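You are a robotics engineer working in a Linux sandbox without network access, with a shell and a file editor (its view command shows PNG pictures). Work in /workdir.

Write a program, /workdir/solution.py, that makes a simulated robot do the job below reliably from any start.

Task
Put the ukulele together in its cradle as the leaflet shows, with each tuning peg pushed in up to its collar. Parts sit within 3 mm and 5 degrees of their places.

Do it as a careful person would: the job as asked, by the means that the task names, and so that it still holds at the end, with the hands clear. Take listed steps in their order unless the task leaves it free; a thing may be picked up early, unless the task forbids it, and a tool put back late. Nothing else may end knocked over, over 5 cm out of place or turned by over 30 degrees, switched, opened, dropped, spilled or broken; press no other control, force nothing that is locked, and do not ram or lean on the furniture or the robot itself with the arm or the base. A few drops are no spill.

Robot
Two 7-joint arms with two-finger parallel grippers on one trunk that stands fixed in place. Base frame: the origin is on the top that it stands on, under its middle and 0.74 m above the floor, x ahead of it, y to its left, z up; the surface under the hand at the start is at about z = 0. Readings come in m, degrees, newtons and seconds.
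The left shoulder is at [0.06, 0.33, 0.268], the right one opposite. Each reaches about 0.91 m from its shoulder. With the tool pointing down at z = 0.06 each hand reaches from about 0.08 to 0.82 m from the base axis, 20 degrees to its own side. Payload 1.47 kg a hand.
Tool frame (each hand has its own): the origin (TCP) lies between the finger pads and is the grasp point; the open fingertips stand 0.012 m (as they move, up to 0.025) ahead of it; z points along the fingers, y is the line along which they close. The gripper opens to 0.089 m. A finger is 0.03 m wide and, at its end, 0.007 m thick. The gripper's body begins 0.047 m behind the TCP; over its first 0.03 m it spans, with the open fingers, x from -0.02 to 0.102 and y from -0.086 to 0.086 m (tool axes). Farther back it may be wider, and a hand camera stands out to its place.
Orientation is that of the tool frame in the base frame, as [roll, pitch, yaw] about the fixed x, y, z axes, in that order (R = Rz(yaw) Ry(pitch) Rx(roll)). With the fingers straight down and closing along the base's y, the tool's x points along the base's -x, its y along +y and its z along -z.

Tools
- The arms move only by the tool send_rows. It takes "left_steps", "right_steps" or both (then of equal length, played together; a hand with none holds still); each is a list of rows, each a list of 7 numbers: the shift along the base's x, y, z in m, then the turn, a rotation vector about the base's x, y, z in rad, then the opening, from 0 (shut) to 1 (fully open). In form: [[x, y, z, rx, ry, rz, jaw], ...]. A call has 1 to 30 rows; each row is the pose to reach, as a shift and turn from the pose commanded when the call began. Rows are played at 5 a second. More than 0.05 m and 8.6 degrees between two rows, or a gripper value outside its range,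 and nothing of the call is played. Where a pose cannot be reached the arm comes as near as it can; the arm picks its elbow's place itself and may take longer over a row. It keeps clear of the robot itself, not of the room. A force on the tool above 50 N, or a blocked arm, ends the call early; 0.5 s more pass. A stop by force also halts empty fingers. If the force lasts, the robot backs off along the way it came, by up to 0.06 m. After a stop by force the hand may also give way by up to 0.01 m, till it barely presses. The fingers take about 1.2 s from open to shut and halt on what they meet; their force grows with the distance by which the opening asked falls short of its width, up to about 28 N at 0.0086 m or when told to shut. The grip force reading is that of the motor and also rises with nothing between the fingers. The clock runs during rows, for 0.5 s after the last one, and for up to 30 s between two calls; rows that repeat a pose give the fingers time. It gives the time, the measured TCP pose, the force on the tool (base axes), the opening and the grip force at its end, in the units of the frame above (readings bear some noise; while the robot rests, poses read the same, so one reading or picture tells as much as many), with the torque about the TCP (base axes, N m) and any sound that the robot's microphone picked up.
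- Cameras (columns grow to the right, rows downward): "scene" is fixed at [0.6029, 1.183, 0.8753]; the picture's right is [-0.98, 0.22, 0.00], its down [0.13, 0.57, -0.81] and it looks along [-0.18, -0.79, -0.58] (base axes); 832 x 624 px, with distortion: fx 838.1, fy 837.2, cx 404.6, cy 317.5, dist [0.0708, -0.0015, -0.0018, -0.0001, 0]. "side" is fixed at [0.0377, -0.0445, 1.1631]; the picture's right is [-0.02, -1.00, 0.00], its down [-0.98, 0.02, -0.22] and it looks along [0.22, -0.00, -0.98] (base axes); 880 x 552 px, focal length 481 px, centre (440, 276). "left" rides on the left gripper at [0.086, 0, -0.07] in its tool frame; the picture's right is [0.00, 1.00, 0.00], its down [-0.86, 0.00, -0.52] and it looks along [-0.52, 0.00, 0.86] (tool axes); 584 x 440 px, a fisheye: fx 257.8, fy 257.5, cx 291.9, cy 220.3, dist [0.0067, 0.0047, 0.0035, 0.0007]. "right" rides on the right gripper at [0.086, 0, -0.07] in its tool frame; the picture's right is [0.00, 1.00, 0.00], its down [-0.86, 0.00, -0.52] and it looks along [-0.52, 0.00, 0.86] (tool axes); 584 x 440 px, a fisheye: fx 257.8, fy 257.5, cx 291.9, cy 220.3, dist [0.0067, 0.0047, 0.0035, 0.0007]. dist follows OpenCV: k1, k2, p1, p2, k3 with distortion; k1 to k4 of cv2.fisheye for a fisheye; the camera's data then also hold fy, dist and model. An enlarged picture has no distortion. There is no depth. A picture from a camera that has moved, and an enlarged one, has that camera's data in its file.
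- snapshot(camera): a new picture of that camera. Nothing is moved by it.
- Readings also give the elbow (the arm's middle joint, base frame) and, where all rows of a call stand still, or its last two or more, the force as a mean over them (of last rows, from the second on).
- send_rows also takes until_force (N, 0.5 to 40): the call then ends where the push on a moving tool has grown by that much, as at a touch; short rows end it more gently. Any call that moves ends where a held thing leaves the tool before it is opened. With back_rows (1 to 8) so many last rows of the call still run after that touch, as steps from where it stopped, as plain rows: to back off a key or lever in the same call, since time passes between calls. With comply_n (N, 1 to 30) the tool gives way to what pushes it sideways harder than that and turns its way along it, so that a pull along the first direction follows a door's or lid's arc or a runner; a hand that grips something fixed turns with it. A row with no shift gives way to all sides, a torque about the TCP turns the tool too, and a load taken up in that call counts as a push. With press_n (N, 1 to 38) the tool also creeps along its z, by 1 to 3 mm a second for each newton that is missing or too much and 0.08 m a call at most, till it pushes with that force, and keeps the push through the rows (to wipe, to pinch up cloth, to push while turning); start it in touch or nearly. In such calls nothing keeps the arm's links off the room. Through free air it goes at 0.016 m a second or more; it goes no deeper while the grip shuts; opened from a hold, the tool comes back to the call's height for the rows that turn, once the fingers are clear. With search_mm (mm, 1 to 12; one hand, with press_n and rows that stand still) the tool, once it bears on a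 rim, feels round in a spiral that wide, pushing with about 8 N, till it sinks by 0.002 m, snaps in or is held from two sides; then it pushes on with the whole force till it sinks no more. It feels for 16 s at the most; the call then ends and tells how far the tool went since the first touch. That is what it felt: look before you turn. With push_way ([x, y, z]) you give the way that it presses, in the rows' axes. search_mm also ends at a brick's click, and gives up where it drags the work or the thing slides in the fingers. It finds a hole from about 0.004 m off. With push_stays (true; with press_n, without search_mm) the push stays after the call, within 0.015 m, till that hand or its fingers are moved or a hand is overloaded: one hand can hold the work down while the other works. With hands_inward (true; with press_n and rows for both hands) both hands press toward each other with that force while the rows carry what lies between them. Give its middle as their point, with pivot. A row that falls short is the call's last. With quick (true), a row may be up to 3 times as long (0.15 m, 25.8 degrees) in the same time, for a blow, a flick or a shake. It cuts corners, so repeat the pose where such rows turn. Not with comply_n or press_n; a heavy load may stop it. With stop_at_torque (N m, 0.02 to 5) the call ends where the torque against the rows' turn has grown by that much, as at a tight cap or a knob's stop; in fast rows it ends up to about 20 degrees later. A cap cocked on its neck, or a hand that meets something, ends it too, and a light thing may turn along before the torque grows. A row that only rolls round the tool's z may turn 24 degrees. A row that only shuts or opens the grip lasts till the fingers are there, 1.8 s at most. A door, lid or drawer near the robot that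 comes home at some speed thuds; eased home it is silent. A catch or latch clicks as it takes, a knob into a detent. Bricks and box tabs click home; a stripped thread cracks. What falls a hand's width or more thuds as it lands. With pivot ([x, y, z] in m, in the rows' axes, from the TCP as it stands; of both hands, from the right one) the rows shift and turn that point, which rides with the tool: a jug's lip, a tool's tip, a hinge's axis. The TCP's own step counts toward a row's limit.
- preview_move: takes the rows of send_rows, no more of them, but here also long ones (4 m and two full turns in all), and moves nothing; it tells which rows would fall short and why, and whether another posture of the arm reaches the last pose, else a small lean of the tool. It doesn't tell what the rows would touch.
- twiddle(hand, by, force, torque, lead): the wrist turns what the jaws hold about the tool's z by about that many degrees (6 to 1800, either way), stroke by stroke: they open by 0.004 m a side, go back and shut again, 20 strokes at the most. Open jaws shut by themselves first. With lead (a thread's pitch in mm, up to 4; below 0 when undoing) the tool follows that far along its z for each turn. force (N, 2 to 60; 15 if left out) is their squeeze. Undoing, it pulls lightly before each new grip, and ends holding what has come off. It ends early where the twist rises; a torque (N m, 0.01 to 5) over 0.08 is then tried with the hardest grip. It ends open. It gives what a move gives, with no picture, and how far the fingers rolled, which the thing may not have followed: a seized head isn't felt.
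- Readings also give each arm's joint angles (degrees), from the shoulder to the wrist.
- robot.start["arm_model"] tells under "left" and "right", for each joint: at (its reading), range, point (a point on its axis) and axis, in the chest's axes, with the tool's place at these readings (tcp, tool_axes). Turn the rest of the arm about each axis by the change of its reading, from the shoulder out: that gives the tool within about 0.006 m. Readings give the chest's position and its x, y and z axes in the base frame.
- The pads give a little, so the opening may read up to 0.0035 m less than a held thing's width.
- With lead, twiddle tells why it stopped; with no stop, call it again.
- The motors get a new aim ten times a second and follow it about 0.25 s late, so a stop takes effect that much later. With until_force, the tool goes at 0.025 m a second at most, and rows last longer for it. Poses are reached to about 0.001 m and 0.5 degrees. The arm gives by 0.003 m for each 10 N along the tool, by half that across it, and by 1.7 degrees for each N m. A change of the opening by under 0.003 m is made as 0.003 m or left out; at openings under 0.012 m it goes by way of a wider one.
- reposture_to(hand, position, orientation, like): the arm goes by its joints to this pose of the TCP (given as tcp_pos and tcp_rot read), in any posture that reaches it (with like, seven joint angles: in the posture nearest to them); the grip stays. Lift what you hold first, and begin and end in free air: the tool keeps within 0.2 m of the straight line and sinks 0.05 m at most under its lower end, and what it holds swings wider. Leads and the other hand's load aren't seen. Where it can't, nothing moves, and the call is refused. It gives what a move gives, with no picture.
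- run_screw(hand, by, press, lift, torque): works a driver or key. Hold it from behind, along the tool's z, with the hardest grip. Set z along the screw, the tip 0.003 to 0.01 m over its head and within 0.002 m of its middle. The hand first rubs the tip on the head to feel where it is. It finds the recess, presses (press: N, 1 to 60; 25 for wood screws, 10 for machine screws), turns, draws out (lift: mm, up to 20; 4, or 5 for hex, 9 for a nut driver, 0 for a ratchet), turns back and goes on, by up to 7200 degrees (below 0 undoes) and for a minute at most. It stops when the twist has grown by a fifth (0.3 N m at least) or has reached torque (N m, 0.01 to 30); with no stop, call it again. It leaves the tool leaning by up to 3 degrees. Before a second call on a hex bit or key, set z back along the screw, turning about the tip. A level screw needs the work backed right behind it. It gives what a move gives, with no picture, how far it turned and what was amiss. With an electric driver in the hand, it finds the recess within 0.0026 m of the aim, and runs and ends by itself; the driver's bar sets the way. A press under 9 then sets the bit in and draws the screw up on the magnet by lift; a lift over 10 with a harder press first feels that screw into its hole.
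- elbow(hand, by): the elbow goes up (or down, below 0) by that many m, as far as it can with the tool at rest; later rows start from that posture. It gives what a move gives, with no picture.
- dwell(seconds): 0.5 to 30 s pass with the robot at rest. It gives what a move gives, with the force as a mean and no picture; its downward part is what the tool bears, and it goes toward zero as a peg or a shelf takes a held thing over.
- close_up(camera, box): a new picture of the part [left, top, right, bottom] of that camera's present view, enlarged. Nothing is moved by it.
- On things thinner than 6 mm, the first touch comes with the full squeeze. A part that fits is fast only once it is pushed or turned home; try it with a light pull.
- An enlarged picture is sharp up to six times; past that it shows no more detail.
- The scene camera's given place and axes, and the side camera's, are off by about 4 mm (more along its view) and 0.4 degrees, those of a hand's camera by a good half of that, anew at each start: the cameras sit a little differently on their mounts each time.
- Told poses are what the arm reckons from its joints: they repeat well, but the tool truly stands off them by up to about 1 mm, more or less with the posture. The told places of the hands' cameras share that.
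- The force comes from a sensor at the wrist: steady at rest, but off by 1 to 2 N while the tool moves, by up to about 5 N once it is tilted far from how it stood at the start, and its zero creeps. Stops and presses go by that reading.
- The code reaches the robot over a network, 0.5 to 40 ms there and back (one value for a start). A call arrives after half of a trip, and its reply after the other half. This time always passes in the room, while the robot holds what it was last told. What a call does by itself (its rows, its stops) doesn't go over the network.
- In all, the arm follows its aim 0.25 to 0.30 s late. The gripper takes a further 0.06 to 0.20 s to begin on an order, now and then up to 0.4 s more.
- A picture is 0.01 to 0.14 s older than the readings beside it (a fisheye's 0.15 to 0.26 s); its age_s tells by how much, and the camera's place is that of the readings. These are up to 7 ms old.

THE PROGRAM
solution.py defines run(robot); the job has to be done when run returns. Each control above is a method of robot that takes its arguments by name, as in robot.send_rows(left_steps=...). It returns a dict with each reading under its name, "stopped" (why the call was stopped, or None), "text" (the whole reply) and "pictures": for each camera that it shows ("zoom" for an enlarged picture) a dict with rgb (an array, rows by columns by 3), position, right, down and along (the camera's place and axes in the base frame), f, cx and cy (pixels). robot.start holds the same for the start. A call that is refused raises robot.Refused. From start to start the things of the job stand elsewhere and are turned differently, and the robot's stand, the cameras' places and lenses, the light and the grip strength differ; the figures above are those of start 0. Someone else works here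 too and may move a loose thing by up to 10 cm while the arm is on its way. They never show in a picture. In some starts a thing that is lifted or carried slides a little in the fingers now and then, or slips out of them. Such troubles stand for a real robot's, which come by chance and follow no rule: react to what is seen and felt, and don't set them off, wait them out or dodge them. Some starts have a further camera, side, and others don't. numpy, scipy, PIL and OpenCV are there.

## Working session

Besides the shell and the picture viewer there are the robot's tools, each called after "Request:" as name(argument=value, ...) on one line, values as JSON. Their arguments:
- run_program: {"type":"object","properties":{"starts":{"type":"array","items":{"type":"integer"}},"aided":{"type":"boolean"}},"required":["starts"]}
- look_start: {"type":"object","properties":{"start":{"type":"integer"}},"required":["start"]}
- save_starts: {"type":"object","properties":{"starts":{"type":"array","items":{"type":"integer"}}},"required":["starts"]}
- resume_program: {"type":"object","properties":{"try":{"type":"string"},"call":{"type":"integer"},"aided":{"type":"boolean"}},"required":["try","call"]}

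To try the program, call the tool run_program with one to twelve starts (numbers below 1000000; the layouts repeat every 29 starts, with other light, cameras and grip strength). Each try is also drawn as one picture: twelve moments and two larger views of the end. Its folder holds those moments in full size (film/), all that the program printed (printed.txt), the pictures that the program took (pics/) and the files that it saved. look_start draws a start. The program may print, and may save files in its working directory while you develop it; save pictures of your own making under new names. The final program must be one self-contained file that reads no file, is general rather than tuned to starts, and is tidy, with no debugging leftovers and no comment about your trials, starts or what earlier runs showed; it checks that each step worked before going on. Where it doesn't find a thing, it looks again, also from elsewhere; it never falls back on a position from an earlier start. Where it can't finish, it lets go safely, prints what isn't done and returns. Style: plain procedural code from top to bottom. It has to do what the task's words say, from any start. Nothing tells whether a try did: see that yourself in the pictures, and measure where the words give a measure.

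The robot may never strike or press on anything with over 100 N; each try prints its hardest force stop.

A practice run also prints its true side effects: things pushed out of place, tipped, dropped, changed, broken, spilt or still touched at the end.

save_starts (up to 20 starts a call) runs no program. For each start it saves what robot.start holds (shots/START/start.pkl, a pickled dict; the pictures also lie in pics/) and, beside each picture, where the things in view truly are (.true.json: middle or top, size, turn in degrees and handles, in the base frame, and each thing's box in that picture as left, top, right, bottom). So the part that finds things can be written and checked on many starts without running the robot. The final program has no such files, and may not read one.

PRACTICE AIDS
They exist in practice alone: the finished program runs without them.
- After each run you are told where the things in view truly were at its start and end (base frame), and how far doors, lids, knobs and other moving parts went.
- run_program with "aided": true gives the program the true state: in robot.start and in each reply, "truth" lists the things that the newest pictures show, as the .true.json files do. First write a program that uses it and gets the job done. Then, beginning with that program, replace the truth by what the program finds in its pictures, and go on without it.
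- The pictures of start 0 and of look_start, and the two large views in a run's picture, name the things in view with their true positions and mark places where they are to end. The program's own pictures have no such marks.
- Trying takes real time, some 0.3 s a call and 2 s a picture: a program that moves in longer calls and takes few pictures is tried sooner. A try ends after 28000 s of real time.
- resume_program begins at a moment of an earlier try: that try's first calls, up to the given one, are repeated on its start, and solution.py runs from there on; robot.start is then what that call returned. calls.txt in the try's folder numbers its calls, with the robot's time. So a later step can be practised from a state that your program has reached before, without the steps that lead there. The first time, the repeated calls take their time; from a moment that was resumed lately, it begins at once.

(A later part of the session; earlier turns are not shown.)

```bash
cd /workdir; cat src/a_base.py src/h_survey.py; cat src/c_parts.py
```

```text
"""Assemble the ukulele kit in its cradle, in the order of the leaflet.

Parts are found in hand-camera pictures and located by fitting their edges.
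Each one is gripped, measured again in the fingers together with its seat,
fed in under force control and checked afterwards.
Poses are 4x4 matrices in metres; the shapes of the parts are given in mm.
"""
import contextlib
import functools
import itertools
from types import SimpleNamespace as Record

import cv2
import numpy as np
from numpy.linalg import inv
from scipy.interpolate import CubicSpline
from scipy.linalg import block_diag
from scipy.optimize import least_squares
from scipy.sparse.csgraph import shortest_path
from scipy.spatial import ConvexHull
from scipy.spatial.distance import cdist
from scipy.spatial.transform import Rotation

MM = 0.001
DEG = np.pi / 180
UP = np.array([0.0, 0.0, 1.0])
HANDS = ("left", "right")
PLANES = {"x": (1, 2), "y": (2, 0), "z": (0, 1)}


# ---------------------------------------------------------------- poses

def shift(x=0.0, y=0.0, z=0.0):
    pose = np.eye(4)
    pose[:3, 3] = x, y, z
    return pose


def shift_mm(x=0.0, y=0.0, z=0.0):
    return shift(x * MM, y * MM, z * MM)


def turn(axis, degrees):
    pose = np.eye(4)
    i, j = PLANES[axis]
    pose[i, i] = pose[j, j] = np.cos(degrees * DEG)
    pose[j, i] = np.sin(degrees * DEG)
    pose[i, j] = -pose[j, i]
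    return pose


def apply(pose, points):
    return np.asarray(points, float) @ pose[:3, :3].T + pose[:3, 3]


def norm(vectors):
    return np.linalg.norm(vectors, axis=-1)


def unit(vectors):
    return np.asarray(vectors, float) / (norm(vectors)[..., None] + 1e-12)


def nudged(pose, step):
    """The pose after a shift and a turn about its own origin, in base axes."""
    new = pose.copy()
    new[:3, :3] = Rotation.from_rotvec(step[3:]).as_matrix() @ pose[:3, :3]
    new[:3, 3] += step[:3]
    return new


def step_between(start, end):
    """The shift and rotation vector that nudge start to end."""
    spin = Rotation.from_matrix(end[:3, :3] @ start[:3, :3].T).as_rotvec()
    return np.concatenate([end[:3, 3] - start[:3, 3], spin])


def gap(start, end):
    """Distance in mm and angle in degrees between two poses."""
    step = step_between(start, end)
    return norm(step[:3]) / MM, norm(step[3:]) / DEG


def by_cost(options):
    """Options, each with its cost in front, from the cheapest to the dearest."""
    return sorted(options, key=lambda option: option[0])


def cheapest(options):
    return by_cost(options)[0]


def spread(mm, degrees):
    """Standard deviations of a pose; each argument is one number or three."""
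    return np.concatenate([np.ones(3) * mm * MM, np.ones(3) * degrees * DEG])


# ---------------------------------------------------------------- the survey

LOOKOUTS = {"left": [(0.42, 0.1, 180), (0.24, 0.08, 150), (0.3, 0.14, 60), (0.42, 0.42, 180)],
            "right": [(0.45, -0.12, 180), (0.24, -0.1, 210), (0.17, -0.06, 100), (0.52, -0.34, 180), (0.3, -0.42, 160)]}
FLOORS = (0, 9, 63)


def named(cell, name):
    return [thing for thing in cell.things if thing.name == name and not thing.strayed]


def screens_for(cell, *subjects):
    """The models and poses of all known things but the subjects."""
    screens = [(thing.kind.model, thing.pose) for thing in cell.things
               if not thing.strayed and all(thing is not each for each in subjects)]
    return screens + [(CRADLE, body.home @ shift_mm(z=-1.5)) for body in named(cell, "body") if body.home is not None]


def centre_of(thing):
    return apply(thing.pose, thing.kind.middle)


def levelled(pose, height):
    return shift(*pose[:2, 3], height) @ turn("z", np.arctan2(pose[1, 0], pose[0, 0]) / DEG)


def table_shows(views, points):
    """For each view and point, how much the picture looks like bare table there; not a number if it is out of view."""
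    shares = []
    for view in views:
        spots = pixels(view, points)
        alike = likeness(view, colours_at(view.image, spots[None])[0], TABLE)
        shares.append(np.where(in_picture(view, spots) & (spots[:, 1] < 0.93 * len(view.image)), alike, np.nan))
    return np.array(shares)


def measure_table(cell):
    """Note the bare parts of the table and its extent; walls stand along its far and right edges."""
    grid = np.array(corners(np.arange(-0.2, 1.0, 0.01), np.arange(-0.9, 0.9, 0.01), [0]))
    shares = table_shows(cell.views, grid)
    bare = np.nansum(shares, axis=0) > 0.3 * np.isfinite(shares).sum(axis=0)
    bare = cv2.morphologyEx(bare.reshape(120, 180).astype(np.uint8), cv2.MORPH_OPEN, np.ones((5, 5))).ravel() > 0
    cell.near, cell.far = np.percentile(grid[bare, :2], [0.3, 99.7], axis=0)
    cell.bare = grid[np.all(np.isnan(shares), axis=0) < (np.nan_to_num(shares).max(axis=0) > 0.5) & bare]


def sweep(cell):
    """Take fresh views of the whole table."""
    cell.views = []
    for arm in cell.arms:
        park(cell, other_arm(cell, arm))
        for x, y, heading in LOOKOUTS[arm.name]:
            travel(cell, arm, looking(x, y, 0.42, heading))
            cell.views.append(picture(cell, arm))


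def circle_over(cell, arms, points):
    """Views of the points from three sides, taken by whichever of the arms gets there best."""
    tours = []
    for arm in arms:
        stops = []
        for side in (60, 180, 300):
            options = []
            for veer, x, y in itertools.product((0, -25, 25), *[(0, -0.05, 0.05, -0.14, 0.14)] * 2):
                pose = looking(*points.mean(axis=0)[:2] + (x, y), 0.26, side + veer)
                options.append((best_posture(cell, arm, pose)[0] + abs(veer) / 50 + 20 * np.hypot(x, y), pose))
            stops.append(cheapest(options))
        tours.append((sum(cost for cost, _ in stops), arm, stops))
    _, arm, stops = cheapest(tours)
    park(cell, other_arm(cell, arm))
    for _, pose in stops:
        travel(cell, arm, pose)
        cell.views.append(picture(cell, arm, points))
    return cell.views[-len(stops):]


def calibrate_cameras(cell, body):
    for arm in cell.arms[::-1]:
        views = circle_over(cell, [arm], apply(body.pose, body.kind.hull))
        arm.mount, seen = calibrate(BODY_ON_PLATE, body.pose, views)
        body.pose = body.home = levelled(seen, body.pose[2, 3])
        for view in cell.views:
            view.pose = view.told @ view.arm.mount
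        score = edge_score(BODY_ON_PLATE, seen, views)
        dbg("calibrated", arm.name, score, pstr(arm.mount), pstr(seen))
        if score < 0.6:
            raise RuntimeError("the body is not where it seemed to be")


def could_rest(cell, kind, pose, screens):
    """Whether a thing could lie so: on the table or on something known, and not in the robot's stand or the leaflet."""
    middle, aloft = apply(pose, kind.middle), lowest(kind, pose) > 0.03
    barred = [(cell.stand, np.eye(4))] + [(each.kind.model, each.pose) for each in named(cell, "leaflet")]
    nearest, nearest_barred = (min((distance_to(model, apply(inv(place), middle)) for model, place in group), default=1)
                               for group in (screens, barred))
    on_table = np.all((cell.near < middle[:2]) & (middle[:2] < cell.far))
    return on_table and -0.01 < nearest < (0.03 if aloft else np.inf) and nearest_barred > (0.03 if aloft else 0.008)


def find(cell, things, views, floors=(0,), least=0.35):
    """Give each of some like things a place where the views show such a thing; doubtful places get a closer look."""
    first, kind, screens = things[0], things[0].kind, screens_for(cell, *things)

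    def rated(score, pose):
        return 0.1 * misses_at(cell, first.name, apply(pose, kind.middle)) - score, pose

    found = search(kind, views, screens, floors, tries=12 if kind.size > 0.13 else 60)
    found, checked = by_cost(rated(score, pose) for score, pose in found if could_rest(cell, kind, pose, screens)), []
    dbg("found", first.name, [(round(float(-cost), 2), (apply(pose, kind.middle) / MM).round().tolist()) for cost, pose in found[:len(things) + 2]])
    for cost, pose in found[:len(things) + 3]:
        if first.host and -0.6 < cost < -0.15 and sum(other < -0.6 for other, _ in checked) < len(things):
            with contextlib.suppress(RuntimeError):
                close = circle_over(cell, cell.arms, apply(pose, kind.hull))
                seen = resting_pose(kind, pose, close, screens)
                cost, pose = rated(seen.score * colour_score(kind, seen.pose, close) ** 0.2, seen.pose)
                dbg("closer", seen.score, -cost, pstr(pose))
                dbg_show("closer", close, kind.model, pose, screens)
        if all(norm(apply(pose - other, kind.middle)) > 0.01 for _, other in checked):
            checked.append((cost, pose))
    for thing, (cost, pose) in zip(things, by_cost(checked)):
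        if -cost > least:
            thing.pose, thing.strayed = pose if thing.host else levelled(pose, kind.lies[0][2, 3]), False
            guess = guess_of(kind.model, thing.pose, spread(2, 3) if thing.host else spread((3, 3, 0.2), (0.1, 0.1, 2)))
            thing.pose = fit([guess], views_of(centre_of(thing), views, ())[:5] or views, screens, 3)[0].pose


def survey(cell):
    """Look over the whole table, calibrate the hand cameras on the body, and note where everything lies."""
    sweep(cell)
    measure_table(cell)
    dbg("table", cell.near, cell.far)
    for name in KINDS:
        things, views = [thing for thing in cell.things if thing.name == name], cell.views
        for rack in named(cell, "rack") if name == "peg" else ():
            views = circle_over(cell, cell.arms, apply(rack.pose, rack.kind.hull * 1.3))
        find(cell, things, views)
        if name == "body":
            calibrate_cameras(cell, *things)


def find_again(cell, thing):
    """Look for a thing where it was last, then round about, then all over the table; it may lie on the ukulele."""
    if thing.pose is not None:
        around = centre_of(thing) * [1, 1, 0] + corners(both(0.12), both(0.12), [0])
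        views = circle_over(cell, cell.arms, around)
        seen, = refit([guess_of(thing.kind.model, thing.pose, spread(3, 4))], views, screens_for(cell, thing))
        dbg("still there?", seen.score, gap(seen.pose, thing.pose))
        if seen.score > SURE + 0.1 * misses_at(cell, thing.name, centre_of(thing)):
            thing.pose, thing.strayed = seen.pose, False
        else:
            find(cell, [thing], views, FLOORS, SURE)
    if thing.strayed:
        sweep(cell)
        find(cell, [thing], list(cell.views), FLOORS)
    if thing.strayed:
        raise RuntimeError(f"the {thing.name} is nowhere to be seen")


def miss(cell, thing, message):
    """Note that a thing is not where it was thought to be, and give up the present attempt."""
    thing.strayed = True
    cell.misses.append((thing.name, centre_of(thing)))
    raise RuntimeError(message)


def misses_at(cell, name, point):
    return sum(other == name and norm(place - point) < 0.015 for other, place in cell.misses)


# ---------------------------------------------------------------- the kit
# In each model x is the long axis and z = 0 the top face (for a peg, its axis).

HALF_OUTLINE = np.array([
    (-119.5, 0.0), (-116.3, 23.9), (-105.6, 47.8), (-89.4, 65.8), (-69.8, 76.9), (-48.0, 80.9),
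    (-25.7, 76.9), (-9.2, 68.2), (1.1, 59.4), (12.4, 51.5), (25.0, 48.9), (38.0, 50.9),
    (52.1, 57.6), (69.0, 60.8), (86.1, 58.3), (102.7, 49.4), (114.2, 37.5), (120.0, 27.1)])


def outline(inset=0.0, count=200):
    """The outline of body and soundboard, clockwise from one end of the flat front to the other."""
    knots = np.vstack([HALF_OUTLINE[:0:-1] * [1, -1], HALF_OUTLINE])
    lengths = np.r_[0, np.cumsum(norm(np.diff(knots, axis=0)))]
    curve, along = CubicSpline(lengths, knots), np.linspace(0, lengths[-1], count)
    points = curve(along) + inset * unit(curve(along, 1))[:, ::-1] * [1, -1]
    return np.minimum(points, [120 - inset, np.inf])


def pin(x, y, height):
    return turned([(3.1, 0), (3.1, height - 1.9), (1.7, height)], (x, y, 0), sides=16)


def body_model(*extras):
    mortise = [(120, 26), (120, 8.03), (104.1, 13.42), (104.1, -13.42), (120, -8.03), (120, -26)]
    neck_block = [(115, 22), (96.1, 22), (96.1, -22), (115, -22)]
    pocket = np.array([(-30.7, 72), (-30.7, 53.8), (-25.06, 53.8), (-25.06, 64.3),
                       (-14.33, 64.3), (-14.33, 53.8), (-8.7, 53.8), (-8.7, 61)])
    rim = outline(), outline(3.54)[2:-2], mortise, neck_block
    pieces = [line(at_height(points, 0), closed=False) for points in rim]
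    pieces += [line(at_height(pocket * [1, side], -3), closed=False) for side in both(1)]
    pieces += [block((-30.7, -8.7), (54 * side, 68 * side), (-49, -3), False) for side in both(1)]
    pieces += [line(corners([120], [y], (-30, 0)), (1, 0, 0), False) for y in both(8.03)]
    pieces.append(block((96.1, 119.9), both(22), (-49, 0), False))
    wall = np.stack([outline(0.2, 33), outline(3.5, 33)], axis=1)
    for stretch in np.concatenate([wall[:-1], wall[1:]], axis=1):
        pieces.append(solid(at_height(stretch, 0) + at_height(stretch, -52), False))
    return model_of([*pieces, *extras], 2)


def cradle_model():
    """The cradle, in the frame of the body that it holds."""
    pieces = [block((-139.5, 132), both(100), (-60, -52)), block((132, 270), both(32), (-60, -52)),
              block((243, 268), both(31.5), (-53, -22))]
    return model_of(pieces + [block((243, 268), (19 * side, 32 * side), (-53, -4)) for side in both(1)], 2)


def board_model():
    pieces = [line(at_height(outline(inset), 0), light=light) for inset, light in ((0.83, 1), (2.87, -1))]
    pieces += [line(circle(23, (45.16, 0, 0), sides=72), light=-1)] + [pin(-51.65, y, 8.4) for y in both(28)]
    edge = outline(0, 33)[16:]
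    for pair in zip(edge[:-1], edge[1:]):
        strip = np.vstack([pair, np.multiply(pair, [1, -1])])
        pieces.append(solid(at_height(strip, 0) + at_height(strip, -3.3) + at_height(strip * 0.95, -10), False))
    return model_of(pieces, 2)


def neck_model():
    pieces = [solid(corners([0], both(7.76), (-39.3, -3.4)) + corners([-16], both(13.1), (-39.3, -3.4))),
              solid(corners([0], both(22), (-9.4, 0)) + corners([172.3], both(18), (-9.4, 0)), False),
              solid(corners([179.1], both(17.8), (-16.2, 0)) + corners([191.4], both(28.05), (-24.5, -6.3)), False),
              line([(0, -22, 0), (172.3, -18, 0), (172.3, 18, 0), (0, 22, 0)]),
              line([(191.4, -28.05, -6.3), (179.1, -17.8, 0), (179.1, 17.8, 0), (191.4, 28.05, -6.3)], closed=False),
              block((191.4, 289), both(28.05), (-24.5, -6.3)), pin(20.64, 0, 5.8), pin(128.35, 0, 5.8),
              solid(corners((0, 179), both(17.5), [-9]) + corners((0, 179), both(9), [-22]), False),
              block((0.2, 22), both(14), (-43, -9), False)]
    for side in both(1):
        pieces.append(line(rectangle((200, 277), (8.1 * side, 17.9 * side), -6.3)))
        pieces += [line(circle(3.9, (x, 28.05 * side, -14.5), axis=1), (0, side, 0)) for x in (216.4, 261.2)]
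    return model_of(pieces, 1.5)


def fretboard_model():
    pieces = [solid(corners([-101.2], both(22.76), (-5.4, 0)) + corners([101], both(17.94), (-5.4, 0)))]
    pieces += [line(circle(3.5, (x, 0, 0)), light=-1) for x in (-50.67, 57.64)]
    for fret, side in itertools.product(range(1, 15), both(1)):
        x = 101.06 - 345.26 * (1 - 2 ** (-fret / 12)) + 0.84 * side
        pieces.append(line(corners([x], both(18.7 - 0.022 * x), [0.6]), closed=False, light=side))
    return model_of(pieces, 2)


def ring_model():
    pieces = [turned([(28.8, -4), (28.8, 0)], sides=72), turned([(22.5, -12), (22.5, -4)], sides=72)]
    inlay = (18.2, 0), (21.0, -1), (22.45, 1), (25.0, -1), (26.45, 1)
    return model_of(pieces + [line(circle(radius, (0, 0, 0), sides=72), light=light) for radius, light in inlay], 2)


def bridge_model():
    pieces = [block(both(35.9), both(11.8), (-9, 0)), line(rectangle(both(20), both(2.3), 0), light=-1)]
    return model_of(pieces + [line(circle(3.5, (x, 0, 0)), light=-1) for x in both(28)])


def bar_model(length, width):
    return model_of([block(both(length / 2), both(width / 2), (-16, 0))])


def peg_model():
    button = []
    for a, b in itertools.product(np.linspace(0, np.pi / 2, 4), repeat=2):
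        x, y, z = 4.06 * (np.array([np.cos(a) * np.cos(b), np.sin(a) * np.cos(b), np.sin(b)]) - 1)
        button += corners(both(9.53 + x, -18.5), both(10.56 + y), both(4.55 + z))
    profiles = [(3.96, -10), (3.96, -4)], [(3.96, -5), (5.7, -3.06), (5.7, 0)], [(3.48, -1), (3.48, 24.5), (1.67, 26.5)]
    return model_of([solid(button)] + [turned(profile, axis=0) for profile in profiles], 0.7)


def rack_model():
    pieces = [block(both(70), both(45), (-4.5, 0))]
    for x, y in itertools.product(both(40), both(28)):
        pieces += [block(both(4.9, x - 18.8), both(4.9, y), (-2, 10.7)),
                   block(both(5.9, x + 14.2), both(7, y), (-2, 11.6))]
        pieces += [block(both(5.9, x + 14.2), both(1.85, y + cheek), (-2, 17.3)) for cheek in both(6.05)]
    return model_of(pieces, 1.5)


def holder_model():
    slots = [line(rectangle(xs, both(half), 0), light=-1) for xs, half in (((-56, -15), 2.7), ((16, 55), 3.6))]
    return model_of([block(both(59.5), both(9), (-12, 0))] + slots, 1.5)


def leaflet_model():
    """The leaflet's sloping face; it leans back toward y from its foot on the x axis."""
    face = [(-210, 153, 265), (-210, 0, 0), (210, 0, 0), (210, 153, 265)]
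    return model_of([line(face, unit([0, -265, 153]), closed=False),
                     solid(face + corners(both(210), [193], [0]), False)], 4)
```

```bash
cd /workdir; cat src/i_plan.py src/c_parts2.py
```

```text
# ---------------------------------------------------------------- choosing a grip

# The closing line of a pinch across a part's sides, across its ends, and across its top and bottom edges.
CLOSINGS = {"sides": np.eye(4), "ends": turn("z", 90), "edges": turn("x", 90)}
MEETING_PLACE = 0.38, 0.0, 0.2
BARS = "brace", "saddle", "string guide"


def pinch(x, z, width, face, cover, handicap=0.0, across="sides", lean=45, aside=15):
    """A place to pinch a part (mm, degrees): the half length and half height of the faces there, the least
    share of them that the fingers must cover, and how far the fingers may lean and stand aside."""
    return Record(pose=shift_mm(x, 0, z) @ CLOSINGS[across], width=width, face=face, cover=cover,
                  handicap=handicap, across=across, lean=lean, aside=aside)


def bar_pinches(length, width):
    """A bar is best held by its sides; a pinch at one end leaves room for the other hand."""
    ends = both(19 if length < 60 else 30)
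    pinches = [pinch(0, -8, width, (18, 8), 0.2)] + [pinch(x, -8, width, (9, 8), 0.3, 1.2, aside=5) for x in ends]
    pinches += [pinch(x, -8, 16, (9, width / 2), 0.7, 0, "edges", lean=15, aside=0) for x in ends]
    return pinches + [pinch(0, -8, length, (width / 2, 8), 0.25, 1.5, "ends", lean=90)] * (length < 60)


PINCHES = {
    "brace": bar_pinches(128, 10),
    "neck": [pinch(x, -5, 44.3 - 0.046 * x, (16, 5), 0.4, abs(x - 130) / 8) for x in (130, 105, 155)],
    "soundboard": [pinch(-51.65, 3.2, 62.2, (2, 3.2), 0.8, lean=0, aside=5)],
    "rosette": [pinch(0, -3, 57.8, (3, 3), 0.8, aside=5)],
    "bridge": [pinch(x, -4.5, 24, (16, 4.5), 0.3, abs(x) / 14) for x in (0, 20, -20)]
              + [pinch(0, -4.5, 72, (12, 4.5), 0.4, 1.5, "ends")],
    "saddle": bar_pinches(39, 4),
    "string guide": bar_pinches(36, 6),
    "fretboard": [pinch(x, -2.7, 40.7 - 0.048 * x, (16, 2.7), 0.5, abs(x) / 25) for x in (0, 30, -30, 60, -60)],
    "peg": [pinch(-19.5, 0, 21, (6, 4), 0.6, aside=10), pinch(-0.8, 0, 54.5, (3, 3), 0.6, 2, "ends", lean=90, aside=12)],
}


@functools.lru_cache(maxsize=None)
def grips_for(name):
    """All ways to hold a part: the pose of the tool in the part's frame, the width, and how poor the hold is."""
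    grips = []
    for each in PINCHES[name]:
        face = np.array(corners(np.linspace(*both(each.face[0]), 13), [0], np.linspace(*both(each.face[1]), 17)))
        leans, asides = range(-each.lean, each.lean + 1, 15), range(-each.aside, each.aside + 1, 5)
        for side, lean, aside in itertools.product((0, 180), leans, asides):
            axes = turn("z", side) @ turn("y", lean) @ POINTING_DOWN
            across, _, along = apply(inv(axes), face).T
            there = distance_to(KINDS[name].model, apply(each.pose, face * MM)) < each.width / 2 * MM
            for depth in np.linspace(along.min(), along.max(), 9)[2:] + 0.01:
                cover = np.mean(there & (np.abs(across - aside) < 15) & (along < depth))
                if cover > each.cover * there.mean():
                    tool = each.pose @ axes @ shift_mm(aside, 0, depth - fingertip(each.width))
                    cost = each.handicap + 3 * (1 - cover) + 0.006 * aside ** 2 + 0.02 * abs(aside)
                    grips.append(Record(tool=tool, width=each.width, across=each.across, cost=cost))
    return sorted(grips, key=lambda grip: grip.cost)


def obstacles_near(cell, thing, pose):
    """Points on everything that the gripper could meet as it comes down to the thing at the pose."""
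    points = [apply(place, model.skin) for model, place in screens_for(cell, thing)]
    points += [apply(arm.tool, gripper_model(round(arm.opening)).skin) for arm in cell.arms if arm.load]
    points, top = np.vstack([cell.stand.skin, *points]), apply(pose, thing.kind.hull)[:, 2].max()
    away = outside_box(thing.kind, pose, points)
    roof = points[(away < 0.05) & (points[:, 2] > top + 0.01) & (points[:, 2] < SAFE_HEIGHT)]
    under = [roof - np.outer(share * (roof[:, 2] - top), UP) for share in (0.5, 1)]
    return np.vstack([points[away < 0.03], thinned(np.vstack([points[away < 0.2], *under]), 9 * MM)])


def crowding(cell, obstacles, tool, width, spare):
    """What it costs that things are near the gripper at this pose; infinite if it would touch one."""
    gripper = gripper_model(width, spare)
    hull = apply(tool, gripper.hull)
    floor = hull[:, 2].min() / MM
    if floor < 0.3 or hull[:, 0].max() > cell.far[0] - 0.01 or hull[:, 1].min() < cell.near[1] + 0.01:
        return np.inf
    near = obstacles[np.all((obstacles > hull.min(axis=0) - 0.01) & (obstacles < hull.max(axis=0) + 0.01), axis=1)]
    clear = distance_to(gripper, apply(inv(tool), near)).min(initial=1) / MM
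    return np.inf if clear < 0.6 else 0.25 * max(0, 3 - clear) ** 2 + 0.03 * max(0, 10 - clear) + 0.15 * max(0, 3 - floor)


def clutter(cell, tool, width, spare):
    """The share of the fingers' room that no picture shows to be empty."""
    spots = corners(np.linspace(-16, 16, 7), [side * (width / 2 + spare + out) for side in both(1) for out in (2, 8)],
                    [fingertip(width) - 2])
    return np.mean(np.nan_to_num(table_shows(cell.views, apply(tool, np.array(spots) * MM))).max(axis=0) < 0.4)


def tilt_of(tool):
    return np.arccos(np.clip(-tool[2, 2], -1, 1)) / DEG


def comfort(cell, arm, tool, lead_in=np.zeros(3)):
    """The best posture, as (cost, joints), for a tool pose that is reached from above and then along the lead-in."""
    cost, joints = best_posture(cell, arm, tool)
    before = joints
    for height in np.linspace(0, max(0.08, 0.145 - tool[2, 3]), 3)[0 if lead_in.any() else 1:]:
        if cost < np.inf:
            after, (strain, before) = before, best_posture(cell, arm, shift(*height * UP - lead_in) @ tool, before)
            cost = max(cost, strain) if strain < np.inf and bend_between(before, after) < 45 else np.inf
    return cost + 4 * balks_at(cell, arm, tool) + 0.4 * np.any(np.greater(gap(arm.tool, tool), (120, 20))), joints


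def rough_comfort(cell, arm, tool, known):
    """The cost of a tool pose's best posture, remembered in known for all poses that are much the same."""
    key = arm.name, *np.round(tool[:3] * [8, 8, 8, 60]).ravel()
    if key not in known:
        known[key] = best_posture(cell, arm, tool)[0]
    return known[key]


def plan_grip(cell, thing, onward=lambda arm, grip, limit: (0, True)):
    """The cheapest way to pick the thing up, or None.

    onward(arm, grip, limit) gives the cost and the particulars of what follows, if that costs less than limit.
    """
    obstacles, known, options = obstacles_near(cell, thing, thing.pose), {}, []
    for twin, grip in itertools.product(thing.kind.twins, grips_for(thing.name)):
        tool = thing.pose @ twin @ grip.tool
        for arm in [arm for arm in cell.arms if not arm.load and tilt_of(tool) < 50]:
            cost = grip.cost + (tilt_of(tool) / 25) ** 2
            options.append((cost + rough_comfort(cell, arm, tool, known), cost, arm, grip, twin, tool))
    best = Record(cost=18, arm=None)
    for rough, cost, arm, grip, twin, tool in by_cost(options):
        if rough >= best.cost:
            break
        near, spare = min((crowding(cell, obstacles, tool, grip.width + 4, spare - 2) + handicap, spare)
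                          for spare, handicap in ((4.5, 0), (2, 1)))
        rest, goal = onward(arm, grip, best.cost - rough - near) if rough + near < best.cost else (0, None)
        if goal:
            strain, joints = comfort(cell, arm, tool)
            cost += strain + near + rest + 2 * clutter(cell, tool, grip.width, spare) ** 0.5 * (tool[2, 3] < SAFE_HEIGHT)
            if cost < best.cost:
                best = Record(cost=cost, arm=arm, grip=grip, twin=twin, tool=tool, joints=joints,
                              jaw=grip.width + 2 * spare, goal=goal)
    return best if best.arm else None


def to_places(cell, thing, places, seated=False):
    """An onward step for plan_grip: to bring the thing to one of the places, each (handicap, pose).

    To be seated it should not be hidden by the fingers, and a peg needs room for the other hand to back it.
    """
    known, goals, nearby, backings, backed = {}, {}, {}, {}, seated and thing.name == "peg"

    def goal_at(arm, grip, pose):
        spot, tool = tuple(np.round(apply(pose, thing.kind.middle), 2)), pose @ grip.tool
        if spot not in nearby:
            nearby[spot] = obstacles_near(cell, thing, pose)
        goal = Record(cost=crowding(cell, nearby[spot], tool, grip.width, 3), pose=pose, tool=tool, seated=seated)
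        if goal.cost < np.inf:
            strain, goal.joints = comfort(cell, arm, tool, backed * 0.04 * way_in(thing))
            goal.cost += strain
        if goal.cost < np.inf and backed:
            key = arm.name, *np.round(goal.joints / 5)
            if key not in backings:
                backings[key] = stance(cell, other_arm(cell, arm), far_faces(cell, thing), goal.joints, nearby[spot])[0]
            goal.cost += 0.4 * backings[key]
        return goal

    def onward(arm, grip, limit):
        best = None
        for number, (handicap, pose) in enumerate(places):
            tilt, key = tilt_of(pose @ grip.tool), (arm.name, id(grip), number)
            cost = handicap + min((tilt / 15) ** 2, 3 + tilt / 45) + 5 * (seated and grip.across != "sides")
            if tilt < 50 and cost < limit and cost + rough_comfort(cell, arm, pose @ grip.tool, known) < limit:
                if key not in goals:
                    goals[key] = goal_at(arm, grip, pose)
                if cost + goals[key].cost < limit:
                    limit, best = cost + goals[key].cost, goals[key]
        return limit, best

    return onward


def to_other_hand(cell, thing):
    """An onward step for plan_grip: to hold out a bar that lay flat, so that the other hand can take its sides."""
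    offers = {}
    for arm in cell.arms:
        pose = shift(*MEETING_PLACE) @ turn("x", 45 * np.sign(arm.shoulder[1])) @ shift(*-thing.kind.middle)
        offers[arm.name] = to_places(cell, thing, [(-4, pose @ twin) for twin in thing.kind.twins])
    return lambda arm, grip, limit: offers[arm.name](arm, grip, limit) if grip.across == "edges" else (limit, None)


def seats_of(thing, above=0):
    return [(0, shift_mm(z=above) @ thing.host.pose @ thing.seat @ twin) for twin in thing.kind.twins]


def way_in(thing):
    return (thing.host.pose @ thing.seat)[:3, 0] if thing.name == "peg" else -UP


def seating_of(cell, thing):
    """The onward step that seats a thing, and for each arm the grip that does it best, as (cost, arm, grip)."""
    seating = Record(onward=to_places(cell, thing, seats_of(thing, thing.drop), seated=True), best=[])
    for arm in cell.arms:
        best = 14, arm, None
        for grip in grips_for(thing.name):
            rest, goal = seating.onward(arm, grip, best[0] - grip.cost - 0.3)
            best = (grip.cost + rest, arm, grip) if goal else best
        seating.best += [best] if best[2] else []
    if not seating.best:
        raise RuntimeError(f"no arm can get at the seat of the {thing.name}")
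    return seating


def free_places(cell, thing, grips):
    """Poses in which the thing would stand upright on bare table, away from all else, ready for one of the grips."""
    taken = [apply(pose, thinned(model.skin, 0.01)) for model, pose in screens_for(cell, thing)]
    taken += [apply(final_pose(part), thinned(part.kind.model.skin, 0.01)) for part in cell.parts]
    spots = cell.bare[np.all(np.round(cell.bare[:, :2] * 100) % 2 == 0, axis=1)]
    radius = thing.kind.size / 2 + 0.02
    bareness = np.sum(cdist(spots, cell.bare) < radius, axis=1) / (np.pi * (radius * 100) ** 2)
    clear = cdist(spots[:, :2], np.vstack(taken)[:, :2]).min(axis=1) - thing.kind.size / 2
    cost = 30 * np.maximum(0, 0.95 - bareness) + 100 * np.maximum(0, 0.04 - clear) + 30 * np.maximum(0, 0.16 - spots[:, 0])
    places = []
    for _, arm, _ in 2 * grips:
        best = np.argmin(cost + ((norm(spots - arm.shoulder * [1, 1, 0]) - 0.38) / 0.2) ** 2 + norm(spots - centre_of(thing)))
        for heading in range(0, 360, 30):
            pose = lying_flat(thing.kind, shift(*spots[best]) @ turn("z", heading) @ shift(*-thing.kind.middle))
            poses = [pose @ twin for twin in thing.kind.twins[:4]]
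            onward = min(rest + comfort(cell, each, pose @ grip.tool)[0] if tilt_of(pose @ grip.tool) < 50 else np.inf
                         for pose in poses for rest, each, grip in grips)
            places += [(cost[best] + onward - cheapest(grips)[0], pose) for pose in poses]
        cost[norm(spots - spots[best]) < 0.08] = np.inf
    return places


def final_pose(thing):
    return final_pose(thing.host) @ thing.seat if thing.host else thing.home


# Colours as (middle, width) of log red/green, log green/blue and log brightness, against the table's.
MAHOGANY = (0.52, 0.38, 0.1), (0.17, 0.2, 0.6)
ROSEWOOD = (0.21, 0.18, -0.3), (0.1, 0.12, 0.7)
SPRUCE = (0.26, 0.5, 0.6), (0.1, 0.18, 0.4)
WHITE = (0.1, 0.17, 0.95), (0.1, 0.13, 0.35)
BLACK = (0.04, 0.04, -1.0), (0.12, 0.14, 0.4)
SHEEN = (0.06, 0.06, -0.15), (0.1, 0.12, 0.6)
TABLE = (0.0, 0.0, -0.1), (0.07, 0.08, 0.6)

ONE_WAY = [np.eye(4)]
TWO_WAYS = [np.eye(4), turn("z", 180)]
FOUR_WAYS = TWO_WAYS + [turn("x", 180), turn("y", 180)]


def lying(height, roll=0):
    return shift_mm(z=height) @ turn("x", roll)


def kind_of(model, colours, patch, lies, twins=ONE_WAY):
    """A kind of thing: its colours and where they show, how it may lie, and the turns that leave it the same."""
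    middle = (model.skin.min(axis=0) + model.skin.max(axis=0)) / 2
    twins = [shift(*middle) @ twin @ shift(*-middle) for twin in twins]
    return Record(model=model, colours=colours, patch=np.array(patch, float) * MM, lies=lies, twins=twins,
                  middle=middle, hull=model.hull,
                  size=np.ptp(model.skin, axis=0).max())


def bar_kind(length, width, colours):
    patch = corners(np.linspace(-0.42, 0.42, 9) * length, [0], [-8])
    return kind_of(bar_model(length, width), colours, patch, [lying(16), lying(width / 2, 90)], FOUR_WAYS)


KINDS = {
    "leaflet": kind_of(leaflet_model(), [WHITE], corners(range(-200, 201, 10), [8], [14]), [lying(0)]),
    "body": kind_of(body_model(), [MAHOGANY], at_height(outline(22, 40), 0), [lying(60)]),
    "soundboard": kind_of(board_model(), [SPRUCE], at_height(outline(14, 40), 0), [lying(20)]),
    "neck": kind_of(neck_model(), [MAHOGANY], corners(range(5, 285, 10), [0], [0]), [lying(48)]),
    "fretboard": kind_of(fretboard_model(), [ROSEWOOD], corners(range(-95, 96, 7), both(10), [0]), [lying(14)]),
    "rack": kind_of(rack_model(), [SPRUCE], corners(range(-60, 61, 12), (-41, 0, 41), [0]), [lying(4.5)]),
    "holder": kind_of(holder_model(), [SPRUCE], corners(range(-55, 56, 10), both(6), [0]), [lying(12)], TWO_WAYS),
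    "rosette": kind_of(ring_model(), [ROSEWOOD], circle(23.7, (0, 0, 0)), [lying(12)],
                       [turn("z", angle) for angle in range(0, 360, 15)]),
    "bridge": kind_of(bridge_model(), [ROSEWOOD], corners(range(-30, 31, 6), both(7.5), [0]), [lying(9)], TWO_WAYS),
    "brace": bar_kind(128, 10, [SPRUCE]),
    "peg": kind_of(peg_model(), [WHITE], corners((-23, -18, -14), (-5, 0, 5), [0]), [lying(17), lying(7)],
                   [np.eye(4), turn("x", 180)]),
    "saddle": bar_kind(39, 4, [WHITE]),
    "string guide": bar_kind(36, 6, [BLACK, SHEEN]),
}
CRADLE = cradle_model()
BODY_ON_PLATE = body_model(line(rectangle((-139.5, 132), both(99.8), -53.1)))
```

```bash
cd /workdir; cat src/e_arm.py src/g_move.py; cat dev/ry.py dev/replay.sh dev/tj.py; cat dev/logger.py
```

```text
# ---------------------------------------------------------------- the arms

UPPER_ARM = np.array([0.0525, 0.0, 0.293])
FOREARM = np.array([-0.0775, 0.0, 0.3425])
WRIST_TO_TOOL = np.array([-0.076, 0.0, 0.247])
# How far the joints stay from both ends of their ranges; upper arm and hand are kept from leaning far back.
JOINT_MARGINS = np.array([(12, -12), (66, -4), (12, -12), (4, -10), (15, -15), (55, -4), (8, -8)])
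FULL_OPENING = 89.0
POINTING_DOWN = np.diag([-1.0, 1.0, -1.0, 1.0])


def spins(axis, angles):
    """Rotation matrices about one axis, for many angles in rad."""
    matrices, (i, j) = np.tile(np.eye(3), (len(angles), 1, 1)), PLANES[axis]
    matrices[:, i, i] = matrices[:, j, j] = np.cos(angles)
    matrices[:, j, i] = np.sin(angles)
    matrices[:, i, j] = -matrices[:, j, i]
    return matrices


def wrapped(angles):
    return (angles + np.pi) % (2 * np.pi) - np.pi


def link_frames(arm, joints):
    """The axes and the origins of shoulder, forearm, wrist, hand and tool."""
    q = (np.atleast_2d(joints) * arm.signs * DEG).T
    shoulder = spins("z", q[0]) @ spins("y", q[1])
    upper = shoulder @ spins("z", q[2])
    fore = upper @ spins("y", q[3])
    rolled = fore @ spins("z", q[4])
    hand = rolled @ spins("y", q[5])
    elbow = arm.shoulder + upper @ UPPER_ARM
    wrist = elbow + fore @ FOREARM
    return ((shoulder, fore, rolled, hand, hand @ spins("z", q[6] + np.pi)),
            (arm.shoulder[None], elbow, wrist, wrist, wrist + hand @ WRIST_TO_TOOL))


def tool_for(arm, joints):
    axes, places = link_frames(arm, joints)
    return np.r_[np.c_[axes[-1][0], places[-1][0]], [[0, 0, 0, 1]]]


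def postures(arm, pose, spacing):
    """Sets of joint angles, in degrees, that put the tool at the pose."""
    q7 = np.arange(-172, 173, spacing) * DEG
    hand = pose[:3, :3] @ spins("z", -q7 - np.pi)
    reach = (pose[:3, 3] - arm.shoulder) @ hand - WRIST_TO_TOOL
    cosine = (norm(reach) ** 2 - UPPER_ARM @ UPPER_ARM - FOREARM @ FOREARM) / (2 * norm(UPPER_ARM) * norm(FOREARM))
    q4 = np.arccos(np.clip(cosine, -1, 1)) + np.arccos(unit(UPPER_ARM) @ unit(FOREARM))
    span = spins("y", -q4) @ UPPER_ARM + FOREARM
    sine = -reach[:, 1] / span[:, 0]
    keep = np.flatnonzero((np.abs(cosine) < 0.96) & (np.abs(sine) < 1))
    if not len(keep):
        return np.zeros((0, 7))
    q5 = np.concatenate([np.arcsin(sine[keep]), np.pi - np.arcsin(sine[keep])])
    q4, q7, hand, reach, span = (value[np.tile(keep, 2)] for value in (q4, q7, hand, reach, span))
    q6 = np.arctan2(span[:, 0] * np.cos(q5), span[:, 2]) - np.arctan2(reach[:, 0], reach[:, 2])
    upper = hand @ spins("y", -q6) @ spins("z", -q5) @ spins("y", -q4)
    q1 = np.arctan2(upper[:, 1, 2], upper[:, 0, 2])
    q2 = np.arccos(np.clip(upper[:, 2, 2], -1, 1))
    q3 = np.arctan2(upper[:, 2, 1], -upper[:, 2, 0])
    joints = np.vstack([np.c_[q1, q2, q3, q4, q5, q6, q7], np.c_[q1 + np.pi, -q2, q3 + np.pi, q4, q5, q6, q7]])
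    joints = wrapped(joints * arm.signs) / DEG
    return joints[np.all((joints > arm.limits[:, 0]) & (joints < arm.limits[:, 1]), axis=1)]


# ---------------------------------------------------------------- moving and looking

CAMERA_AXES = np.array([[0, 1, 0], [-0.856, 0, -0.517], [-0.517, 0, 0.856]])
CAMERA_PLACE = np.array([0.086, 0.0, -0.07])
WIDE_BOX = [157, 0, 427, 270]
TUCKED = np.array([110, -9, -90, 55, 0, 90, 0.0])
# How far off and how high above the work a watching hand may stand, and how far it then leans.
WATCH_POSTS = [(0.1, 0.08, 25), (0.14, 0.08, 35), (0.12, 0.13, 20), (0.18, 0.12, 35), (0.12, 0.22, 5), (0.2, 0.22, 20)]


def take_readings(cell, reply):
    for arm in cell.arms:
        arm.tool = shift(*reply[arm.name + "_tcp_pos"])
        arm.tool[:3, :3] = Rotation.from_euler("xyz", reply[arm.name + "_tcp_rot"], degrees=True).as_matrix()
        arm.joints = np.array(reply[arm.name + "_joint angles"], float)
        arm.force = np.array(reply[arm.name + "_wrist_force"], float)
        arm.opening = reply[arm.name + "_opening"] / MM
        # The joints move in small steps, so the readings scatter about the pose that was commanded.
        scatter = np.clip(0.75 * step_between(arm.tool, arm.aim), *both(spread(0.5, 0.15)))
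        arm.aim = nudged(arm.tool, scatter)
    for arm in cell.arms:
        if arm.load:
            arm.load.pose = arm.tool @ arm.hold
            if arm.opening < arm.least_opening:
                lost, arm.load = arm.load, None
                lost.strayed = True
                raise RuntimeError(f"the {lost.name} slipped out of the fingers")
    return reply.get("stopped")


def send(cell, arm, steps, other_steps=None, **options):
    """Play steps, each a shift and turn from the commanded pose; tells why they were stopped, if they were."""
    for each, its_steps in (arm, steps), (other_arm(cell, arm), other_steps):
        if its_steps is not None:
            options[each.name + "_steps"] = [[*map(float, step), float(each.jaw / FULL_OPENING)] for step in its_steps]
            each.aim = nudged(each.aim, its_steps[-1])
    return take_readings(cell, cell.robot.send_rows(**options))


def glide(cell, arm, pose, pace=25.0, **options):
    """Move straight to a pose, by pace mm a row."""
    distance, angle = gap(arm.aim, pose)
    count = int(np.clip(np.ceil(max(distance / pace, angle / 6)), 1, 28))
    shares = np.minimum(np.arange(1, count + 3) / count, 1)
    return send(cell, arm, np.outer(shares, step_between(arm.aim, pose)), **options)


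def balk(cell, arm, pose, message):
    """Give up the present attempt, and keep later plans away from this pose of the tool."""
    cell.balked.append((arm, shift(z=-0.04) @ pose, (100, 35)))
    raise RuntimeError(f"the {arm.name} arm {message}")


def balks_at(cell, arm, tool):
    return sum(hand is arm and np.all(np.less(gap(tool, pose), extent)) for hand, pose, extent in cell.balked)


def move(cell, arm, pose, pace=25.0):
    stopped = glide(cell, arm, pose, pace)
    if stopped or max(gap(arm.tool, pose)) > 4:
        balk(cell, arm, pose, f"did not arrive: {stopped}")


def set_jaw(cell, arm, opening):
    arm.jaw = min(opening, FULL_OPENING)
    send(cell, arm, np.zeros((3, 6)))


def raised(arm, pose):
    """The pose lifted until hand and load pass over all that lies on the table."""
    balls = hand_balls(arm)
    return shift(z=max(0, SAFE_HEIGHT - np.min(apply(pose, balls[:, :3])[:, 2] - balls[:, 3]))) @ pose


def looking(x, y, z, heading, lean=0):
    """The tool pointing down at a place, with its camera looking toward the heading."""
    return shift(x, y, z) @ turn("z", heading) @ turn("y", -lean) @ POINTING_DOWN


def route(cell, arm, goal):
    """The sets of joint angles by way of which the arm reaches the goal in the clear."""
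    if way_cost(cell, arm, arm.joints, goal) < 3:
        return [goal]
    for count in 2, 6, 12:
        stops, size = [arm.joints, goal, arm.resting], (30 * count, 7)
        for end in arm.joints, goal:
            around = np.clip(cell.chance.normal(end, 8 + count, size), *arm.limits.T)
            stops += list(around[np.argsort(-room_aloft(cell, arm, around))[:count]])
        ends = np.where(cell.chance.random(size) < cell.chance.random((size[0], 1)), arm.joints, goal)
        between = ends + (arm.resting - ends) * np.clip(cell.chance.uniform(-0.5, 1.3, size), 0, 1)
        stops += list(between[room_aloft(cell, arm, between) > 0.03][:5 * count])
        costs = np.zeros((len(stops), len(stops)))
        for i, j in itertools.combinations(range(len(stops)), 2):
            costs[i, j] = way_cost(cell, arm, stops[i], stops[j])
        following = shortest_path(costs, directed=False, indices=1, return_predecessors=True)[1]
        way = [following[0]]
        while way[-1] > 1:
            way.append(following[way[-1]])
        if way[-1] == 1:
            return [stops[i] for i in way]
    balk(cell, arm, tool_for(arm, goal), "has no clear way")


def swing(cell, arm, goal, halvings=3):
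    """Go straight to a set of joint angles, in legs that are short enough for reposture_to."""
    pose, places = tool_for(arm, goal), link_frames(arm, np.linspace(arm.joints, goal, 20))[1][-1]
    strays = norm(places - np.linspace(places[0], places[-1], 20)).max()
    if strays < 0.15 and places[[0, -1], 2].min() - places[:, 2].min() < 0.035:
        angles = Rotation.from_matrix(pose[:3, :3]).as_euler("xyz", degrees=True)
        with contextlib.suppress(cell.robot.Refused):
            reply = cell.robot.reposture_to(hand=arm.name, position=places[-1].tolist(),
                                            orientation=angles.tolist(), like=goal.tolist())
            arm.aim = pose
            if take_readings(cell, reply) or bend_between(arm.joints, goal) > 40:
                raise RuntimeError(f"the {arm.name} arm did not keep to its way")
            return
    if not halvings:
        return move(cell, arm, pose)
    swing(cell, arm, (arm.joints + goal) / 2, halvings - 1)
    swing(cell, arm, goal, halvings - 1)


def fly(cell, arm, goal):
    """Go to a set of joint angles, over the top of everything on the table."""
    if gap(arm.tool, raised(arm, arm.tool))[0] > 3:
        glide(cell, arm, raised(arm, arm.tool))
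    if gap(arm.tool, raised(arm, arm.tool))[0] > 50:
        balk(cell, arm, arm.tool, "cannot rise")
    for stop in route(cell, arm, goal):
        cell.last_flown = arm
        swing(cell, arm, stop)
    take_readings(cell, cell.robot.dwell(seconds=0.5))


def travel(cell, arm, pose, like=None):
    """Take the tool to a pose, coming from above."""
    comfort, joints = best_posture(cell, arm, raised(arm, pose), like, other_arm(cell, arm).joints, 0.5)
    if comfort == np.inf:
        balk(cell, arm, pose, "cannot reach")
    if np.abs(joints - arm.joints).max() > 35 or norm((pose - arm.tool)[:2, 3]) > 0.04:
        fly(cell, arm, joints)
    move(cell, arm, pose)


def make_way_for(cell, thing):
    """Choose how the arms are parked: an arm turns its shoulder away from a thing that is close to its pedestal."""
    for arm in cell.arms:
        arm.parked = TUCKED if norm((centre_of(thing) - arm.shoulder)[:2]) < 0.19 else arm.resting


def park(cell, arm):
    """Raise an arm out of the other's way."""
    if np.abs(arm.joints - arm.parked).max() > 5:
        fly(cell, arm, arm.parked)
    if arm.jaw < FULL_OPENING and not arm.load:
        set_jaw(cell, arm, FULL_OPENING)


def watch(cell, arm, points, working):
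    """Put a free hand where its camera sees the points across the other hand's line of sight; tells if it could.

    working is the posture toward which the other arm is going to move meanwhile.
    """
    worker, middle, options = other_arm(cell, arm), points.mean(axis=0), []
    screens = [(gripper_model(round(worker.opening), 0, 2), worker.tool), *screens_for(cell, worker.load)]
    for heading, (distance, height, lean) in itertools.product(range(0, 360, 20), WATCH_POSTS):
        pose = shift(*middle) @ turn("z", heading) @ looking(-distance, 0, height, 0, lean)
        cost, joints = best_posture(cell, arm, pose, beside=[worker.joints, working])
        if cost < 4 and room(cell, arm, joints, [worker.joints, working], True).min() > 0.02:
            hidden = hidden_by(screens, apply(pose, CAMERA_PLACE), points).mean()
            aslant = abs(unit(pose[:2, 0]) @ worker.tool[:2, 0] + 0.3)
            options.append((cost / 3 + 5 * (hidden + distance + height) + aslant, joints))
    for _, joints in by_cost(options):
        if way_cost(cell, arm, arm.joints, joints) < 3:
            fly(cell, arm, joints)
            return True
    return False


def picture(cell, arm, points=None):
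    """An undistorted view from a hand's camera: a wide one, or one enlarged to hold the points."""
    box = WIDE_BOX
    if points is not None:
        rays = unit((apply(inv(arm.tool), points) - CAMERA_PLACE) @ CAMERA_AXES.T)
        spots = [292, 220] + 258 * np.arccos(rays[:, 2:]) * unit(rays[:, :2])
        low, high = np.clip([spots.min(axis=0), spots.max(axis=0)], [110, 0], [474, 370])
        half = np.clip(np.max(high - low) / 2 + 14, 45, 165)
        middle = np.clip((low + high) / 2, half, np.subtract([584, 440], half + 0.01))
        box = [*map(float, middle - half), *map(float, middle + half)]
    shot = cell.robot.close_up(camera=arm.name, box=box)["pictures"]["zoom"]
    told = shift(*shot["position"])
    told[:3, :3] = Rotation.from_matrix(np.c_[shot["right"], shot["down"], shot["along"]]).as_matrix()
    image = cv2.GaussianBlur(np.asarray(shot["rgb"], np.float32), (0, 0), 0.7)
    if points is None:
        arm.table = table_tint(image)
    return Record(arm=arm, told=told, pose=told @ arm.mount, f=shot["f"], centre=np.array([shot["cx"], shot["cy"]]) - 0.5,
                  image=image, table=arm.table, grain=4.0, open=np.ones(image.shape[:2], np.float32), fields={},
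                  screens=[(gripper_model(round(each.opening), 0, 2), each.tool) for each in cell.arms])


import pickle,glob,re,numpy as np
from scipy.spatial.transform import Rotation as Ro
from tab import truth
for f in sorted(glob.glob('/workdir/runs/02[1-4]_start*/dbg.txt')+glob.glob('/workdir/runs/02[6-9]_start*/dbg.txt')):
    d=f[:-8];s=int(d.split('start')[1]);L=pickle.load(open(d+'/log.pkl','rb'));D=open(f).read().split('\n')
    R=Ro.from_euler('z',[t for t in truth(s%29) if 'ring' in t['name']][0]['yaw'],degrees=True);cur=None;out=[]
    for l in D:
        m=re.match(r'\[(\d+)\] (\w+) ?(\S*) ?(\S*)',l)
        if not m: continue
        i=int(m[1])
        if m[2]=='plan': cur,h=m[3],m[4]
        if m[2]=='grasped' and cur=='rosette':
            j=next((j for j in range(i,len(L)) if L[j][0]=='send_rows' and L[j][1].get(h+'_steps',[[0]*7])[-1][6]>0),None)
            if j: R=Ro.from_euler('xyz',L[j][2][h+'_tcp_rot'],degrees=True)*Ro.from_euler('xyz',L[i][2][h+'_tcp_rot'],degrees=True).inv()*R
        if m[2]=='RESULT': out.append('Y%.0f'%((R.as_euler('xyz',degrees=True)[2]+90)%360) if m[3]=='rosette' else m[3][0] if out else '') if out or m[3]=='rosette' else 0
        if m[2]=='review' and m[3]=='rosette': v=[abs(float(x)) for x in l.split('[')[2].strip(']').split()[:3]];out.append('!OUT' if max(v)>2 or float(m[4])<.5 else '+')
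        if m[2]=='examined' and m[3]=='rosette': out.append('+' if m[4]=='True' else '!OUT')
        if 'rosette slipped' in l: out.append('(slip)')
    if out: print(d.split('/')[-1].replace('_start',':'),''.join(out),end=' | ')
#!/bin/bash
# replay.sh run start a b: solution.py repeats these logged calls and prints true changes
cat > /workdir/solution.py <<F
import pickle,numpy as np
def run(robot):
    L=pickle.load(open('/workdir/runs/$(printf %03d $1)_start$2/log.pkl','rb'));out=[]
    for i in range($3+1,$4+1):
        n,k,r=L[i]
        if n=='close_up' or 'refused' in r: continue
        r=getattr(robot,n)(**k);out.append((i,n,k,{a:b for a,b in r.items() if a!='pictures'}))
    pickle.dump(out,open('rep.pkl','wb'))
F
# tj.py dir [a b]: true changes of the seated parts
import pickle,sys,os,numpy as np
d='/workdir/runs/'+sys.argv[1]
R=pickle.load(open(d+'/rep.pkl','rb')) if os.path.exists(d+'/rep.pkl') else [(i,*x) for i,x in enumerate(pickle.load(open(d+'/log.pkl','rb'))) if 'truth' in x[2] and x[0]!='close_up']
N=('body','soundboard','ring','saddle','neck','fretboard','guide')
def T(r): return {t['name'].split()[-1]:t for t in r['truth']}
def s(t): return '%d,%d,%d/%d/%d'%(*np.round(np.array(t['centre'])*1e3),t['yaw'],t['tilt'])
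def F(r): return ' '.join(str(np.round(r[h+'_wrist_force']).astype(int)).replace(' ',',').replace(',,',',') for h in('left','right'))
last={}
for i,n,k,r in R:
    t=T(r)
    if len(sys.argv)>2:
        if int(sys.argv[2])<=i<=int(sys.argv[3]): print(i,n[:4],[len(k[h+'_steps']) for h in('left','right') if h+'_steps' in k],F(r),' '.join(x[:3]+' '+s(t[x]) for x in N if x in t and (x not in last or s(t[x])!=s(last[x]))))
        last.update(t)
    else:
        ch=[x for x in N if x in t and x in last and x!='neck' and (np.abs(np.subtract(t[x]['centre'],last[x]['centre'])).max()>.0015 or abs(t[x]['yaw']-last[x]['yaw'])>2)]
        if ch: print(i,' '.join(x[:3]+' '+s(t[x]) for x in ch),end='; ')
        last.update({x:t[x] for x in t if x in ch or x not in last})


# development wrapper
import pickle as _pk, time as _time, traceback as _tb
_LOG, _TXT, _SHOW = [], [], []


def _fmt(x):
    if isinstance(x, (np.ndarray, float, np.floating)) or (isinstance(x, tuple) and x and isinstance(x[0], (float, np.floating))):
        return str(np.round(x, 2).tolist()).replace(', ', ' ')
    return str(x)


def dbg(*a):
    _TXT.append('[%d] ' % (len(_LOG) - 1) + ' '.join(map(_fmt, a)))


def dbg_show(tag, views, model, pose, screens):
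    names = {id(k.model): n for n, k in KINDS.items()}; names[id(CRADLE)] = 'cradle'
    _SHOW.append((len(_LOG) - 1, tag, [(v.call, v.pose.copy()) for v in views], names[id(model)], pose, [(names[id(m)], p) for m, p in screens if id(m) in names]))


def pstr(T):
    return _fmt(T[:3, 3] / MM) + _fmt(Rotation.from_matrix(T[:3, :3]).as_euler('xyz', degrees=True))


_picture = picture


def picture(*a, **k):
    v = _picture(*a, **k); v.call = len(_LOG) - 1
    return v


class _Proxy:
    def __init__(self, robot):
        self._r = robot; self.start = robot.start; self.Refused = robot.Refused
        _LOG.append(('start', {}, {k: v for k, v in robot.start.items() if k != 'pictures'}))

    def __getattr__(self, name):
        def call(**kw):
            try:
                r = getattr(self._r, name)(**kw)
            except self._r.Refused as e:
                _LOG.append((name, kw, {'refused': str(e)})); dbg('REFUSED', name, e); raise
            _LOG.append((name, kw, {k: v for k, v in r.items() if k != 'pictures'}))
            if name != 'close_up':
                for l in r['text'].split('\n'):
                    if not l.startswith(('clock:', 'left_', 'right_', 'chest ', 'left joints', 'right joints', 'head pan', 'stops so far', 'hardest press')): dbg('SAYS', l.split('; the commanded')[0].replace('the force on the tool changed by as much as was asked','touch')[:170])
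            return r
        return call


_run = run


def run(robot):
    t0 = _time.time(); c0 = _time.process_time()
    try:
        _run(_Proxy(robot))
    except Exception:
        dbg(_tb.format_exc()); raise
    finally:
        dbg('real', _time.time() - t0, 'cpu', _time.process_time() - c0)
        _pk.dump(_LOG, open('log.pkl', 'wb')); _pk.dump(_SHOW, open('show.pkl', 'wb')); open('dbg.txt', 'w').write('\n'.join(_TXT) + '\n')
```

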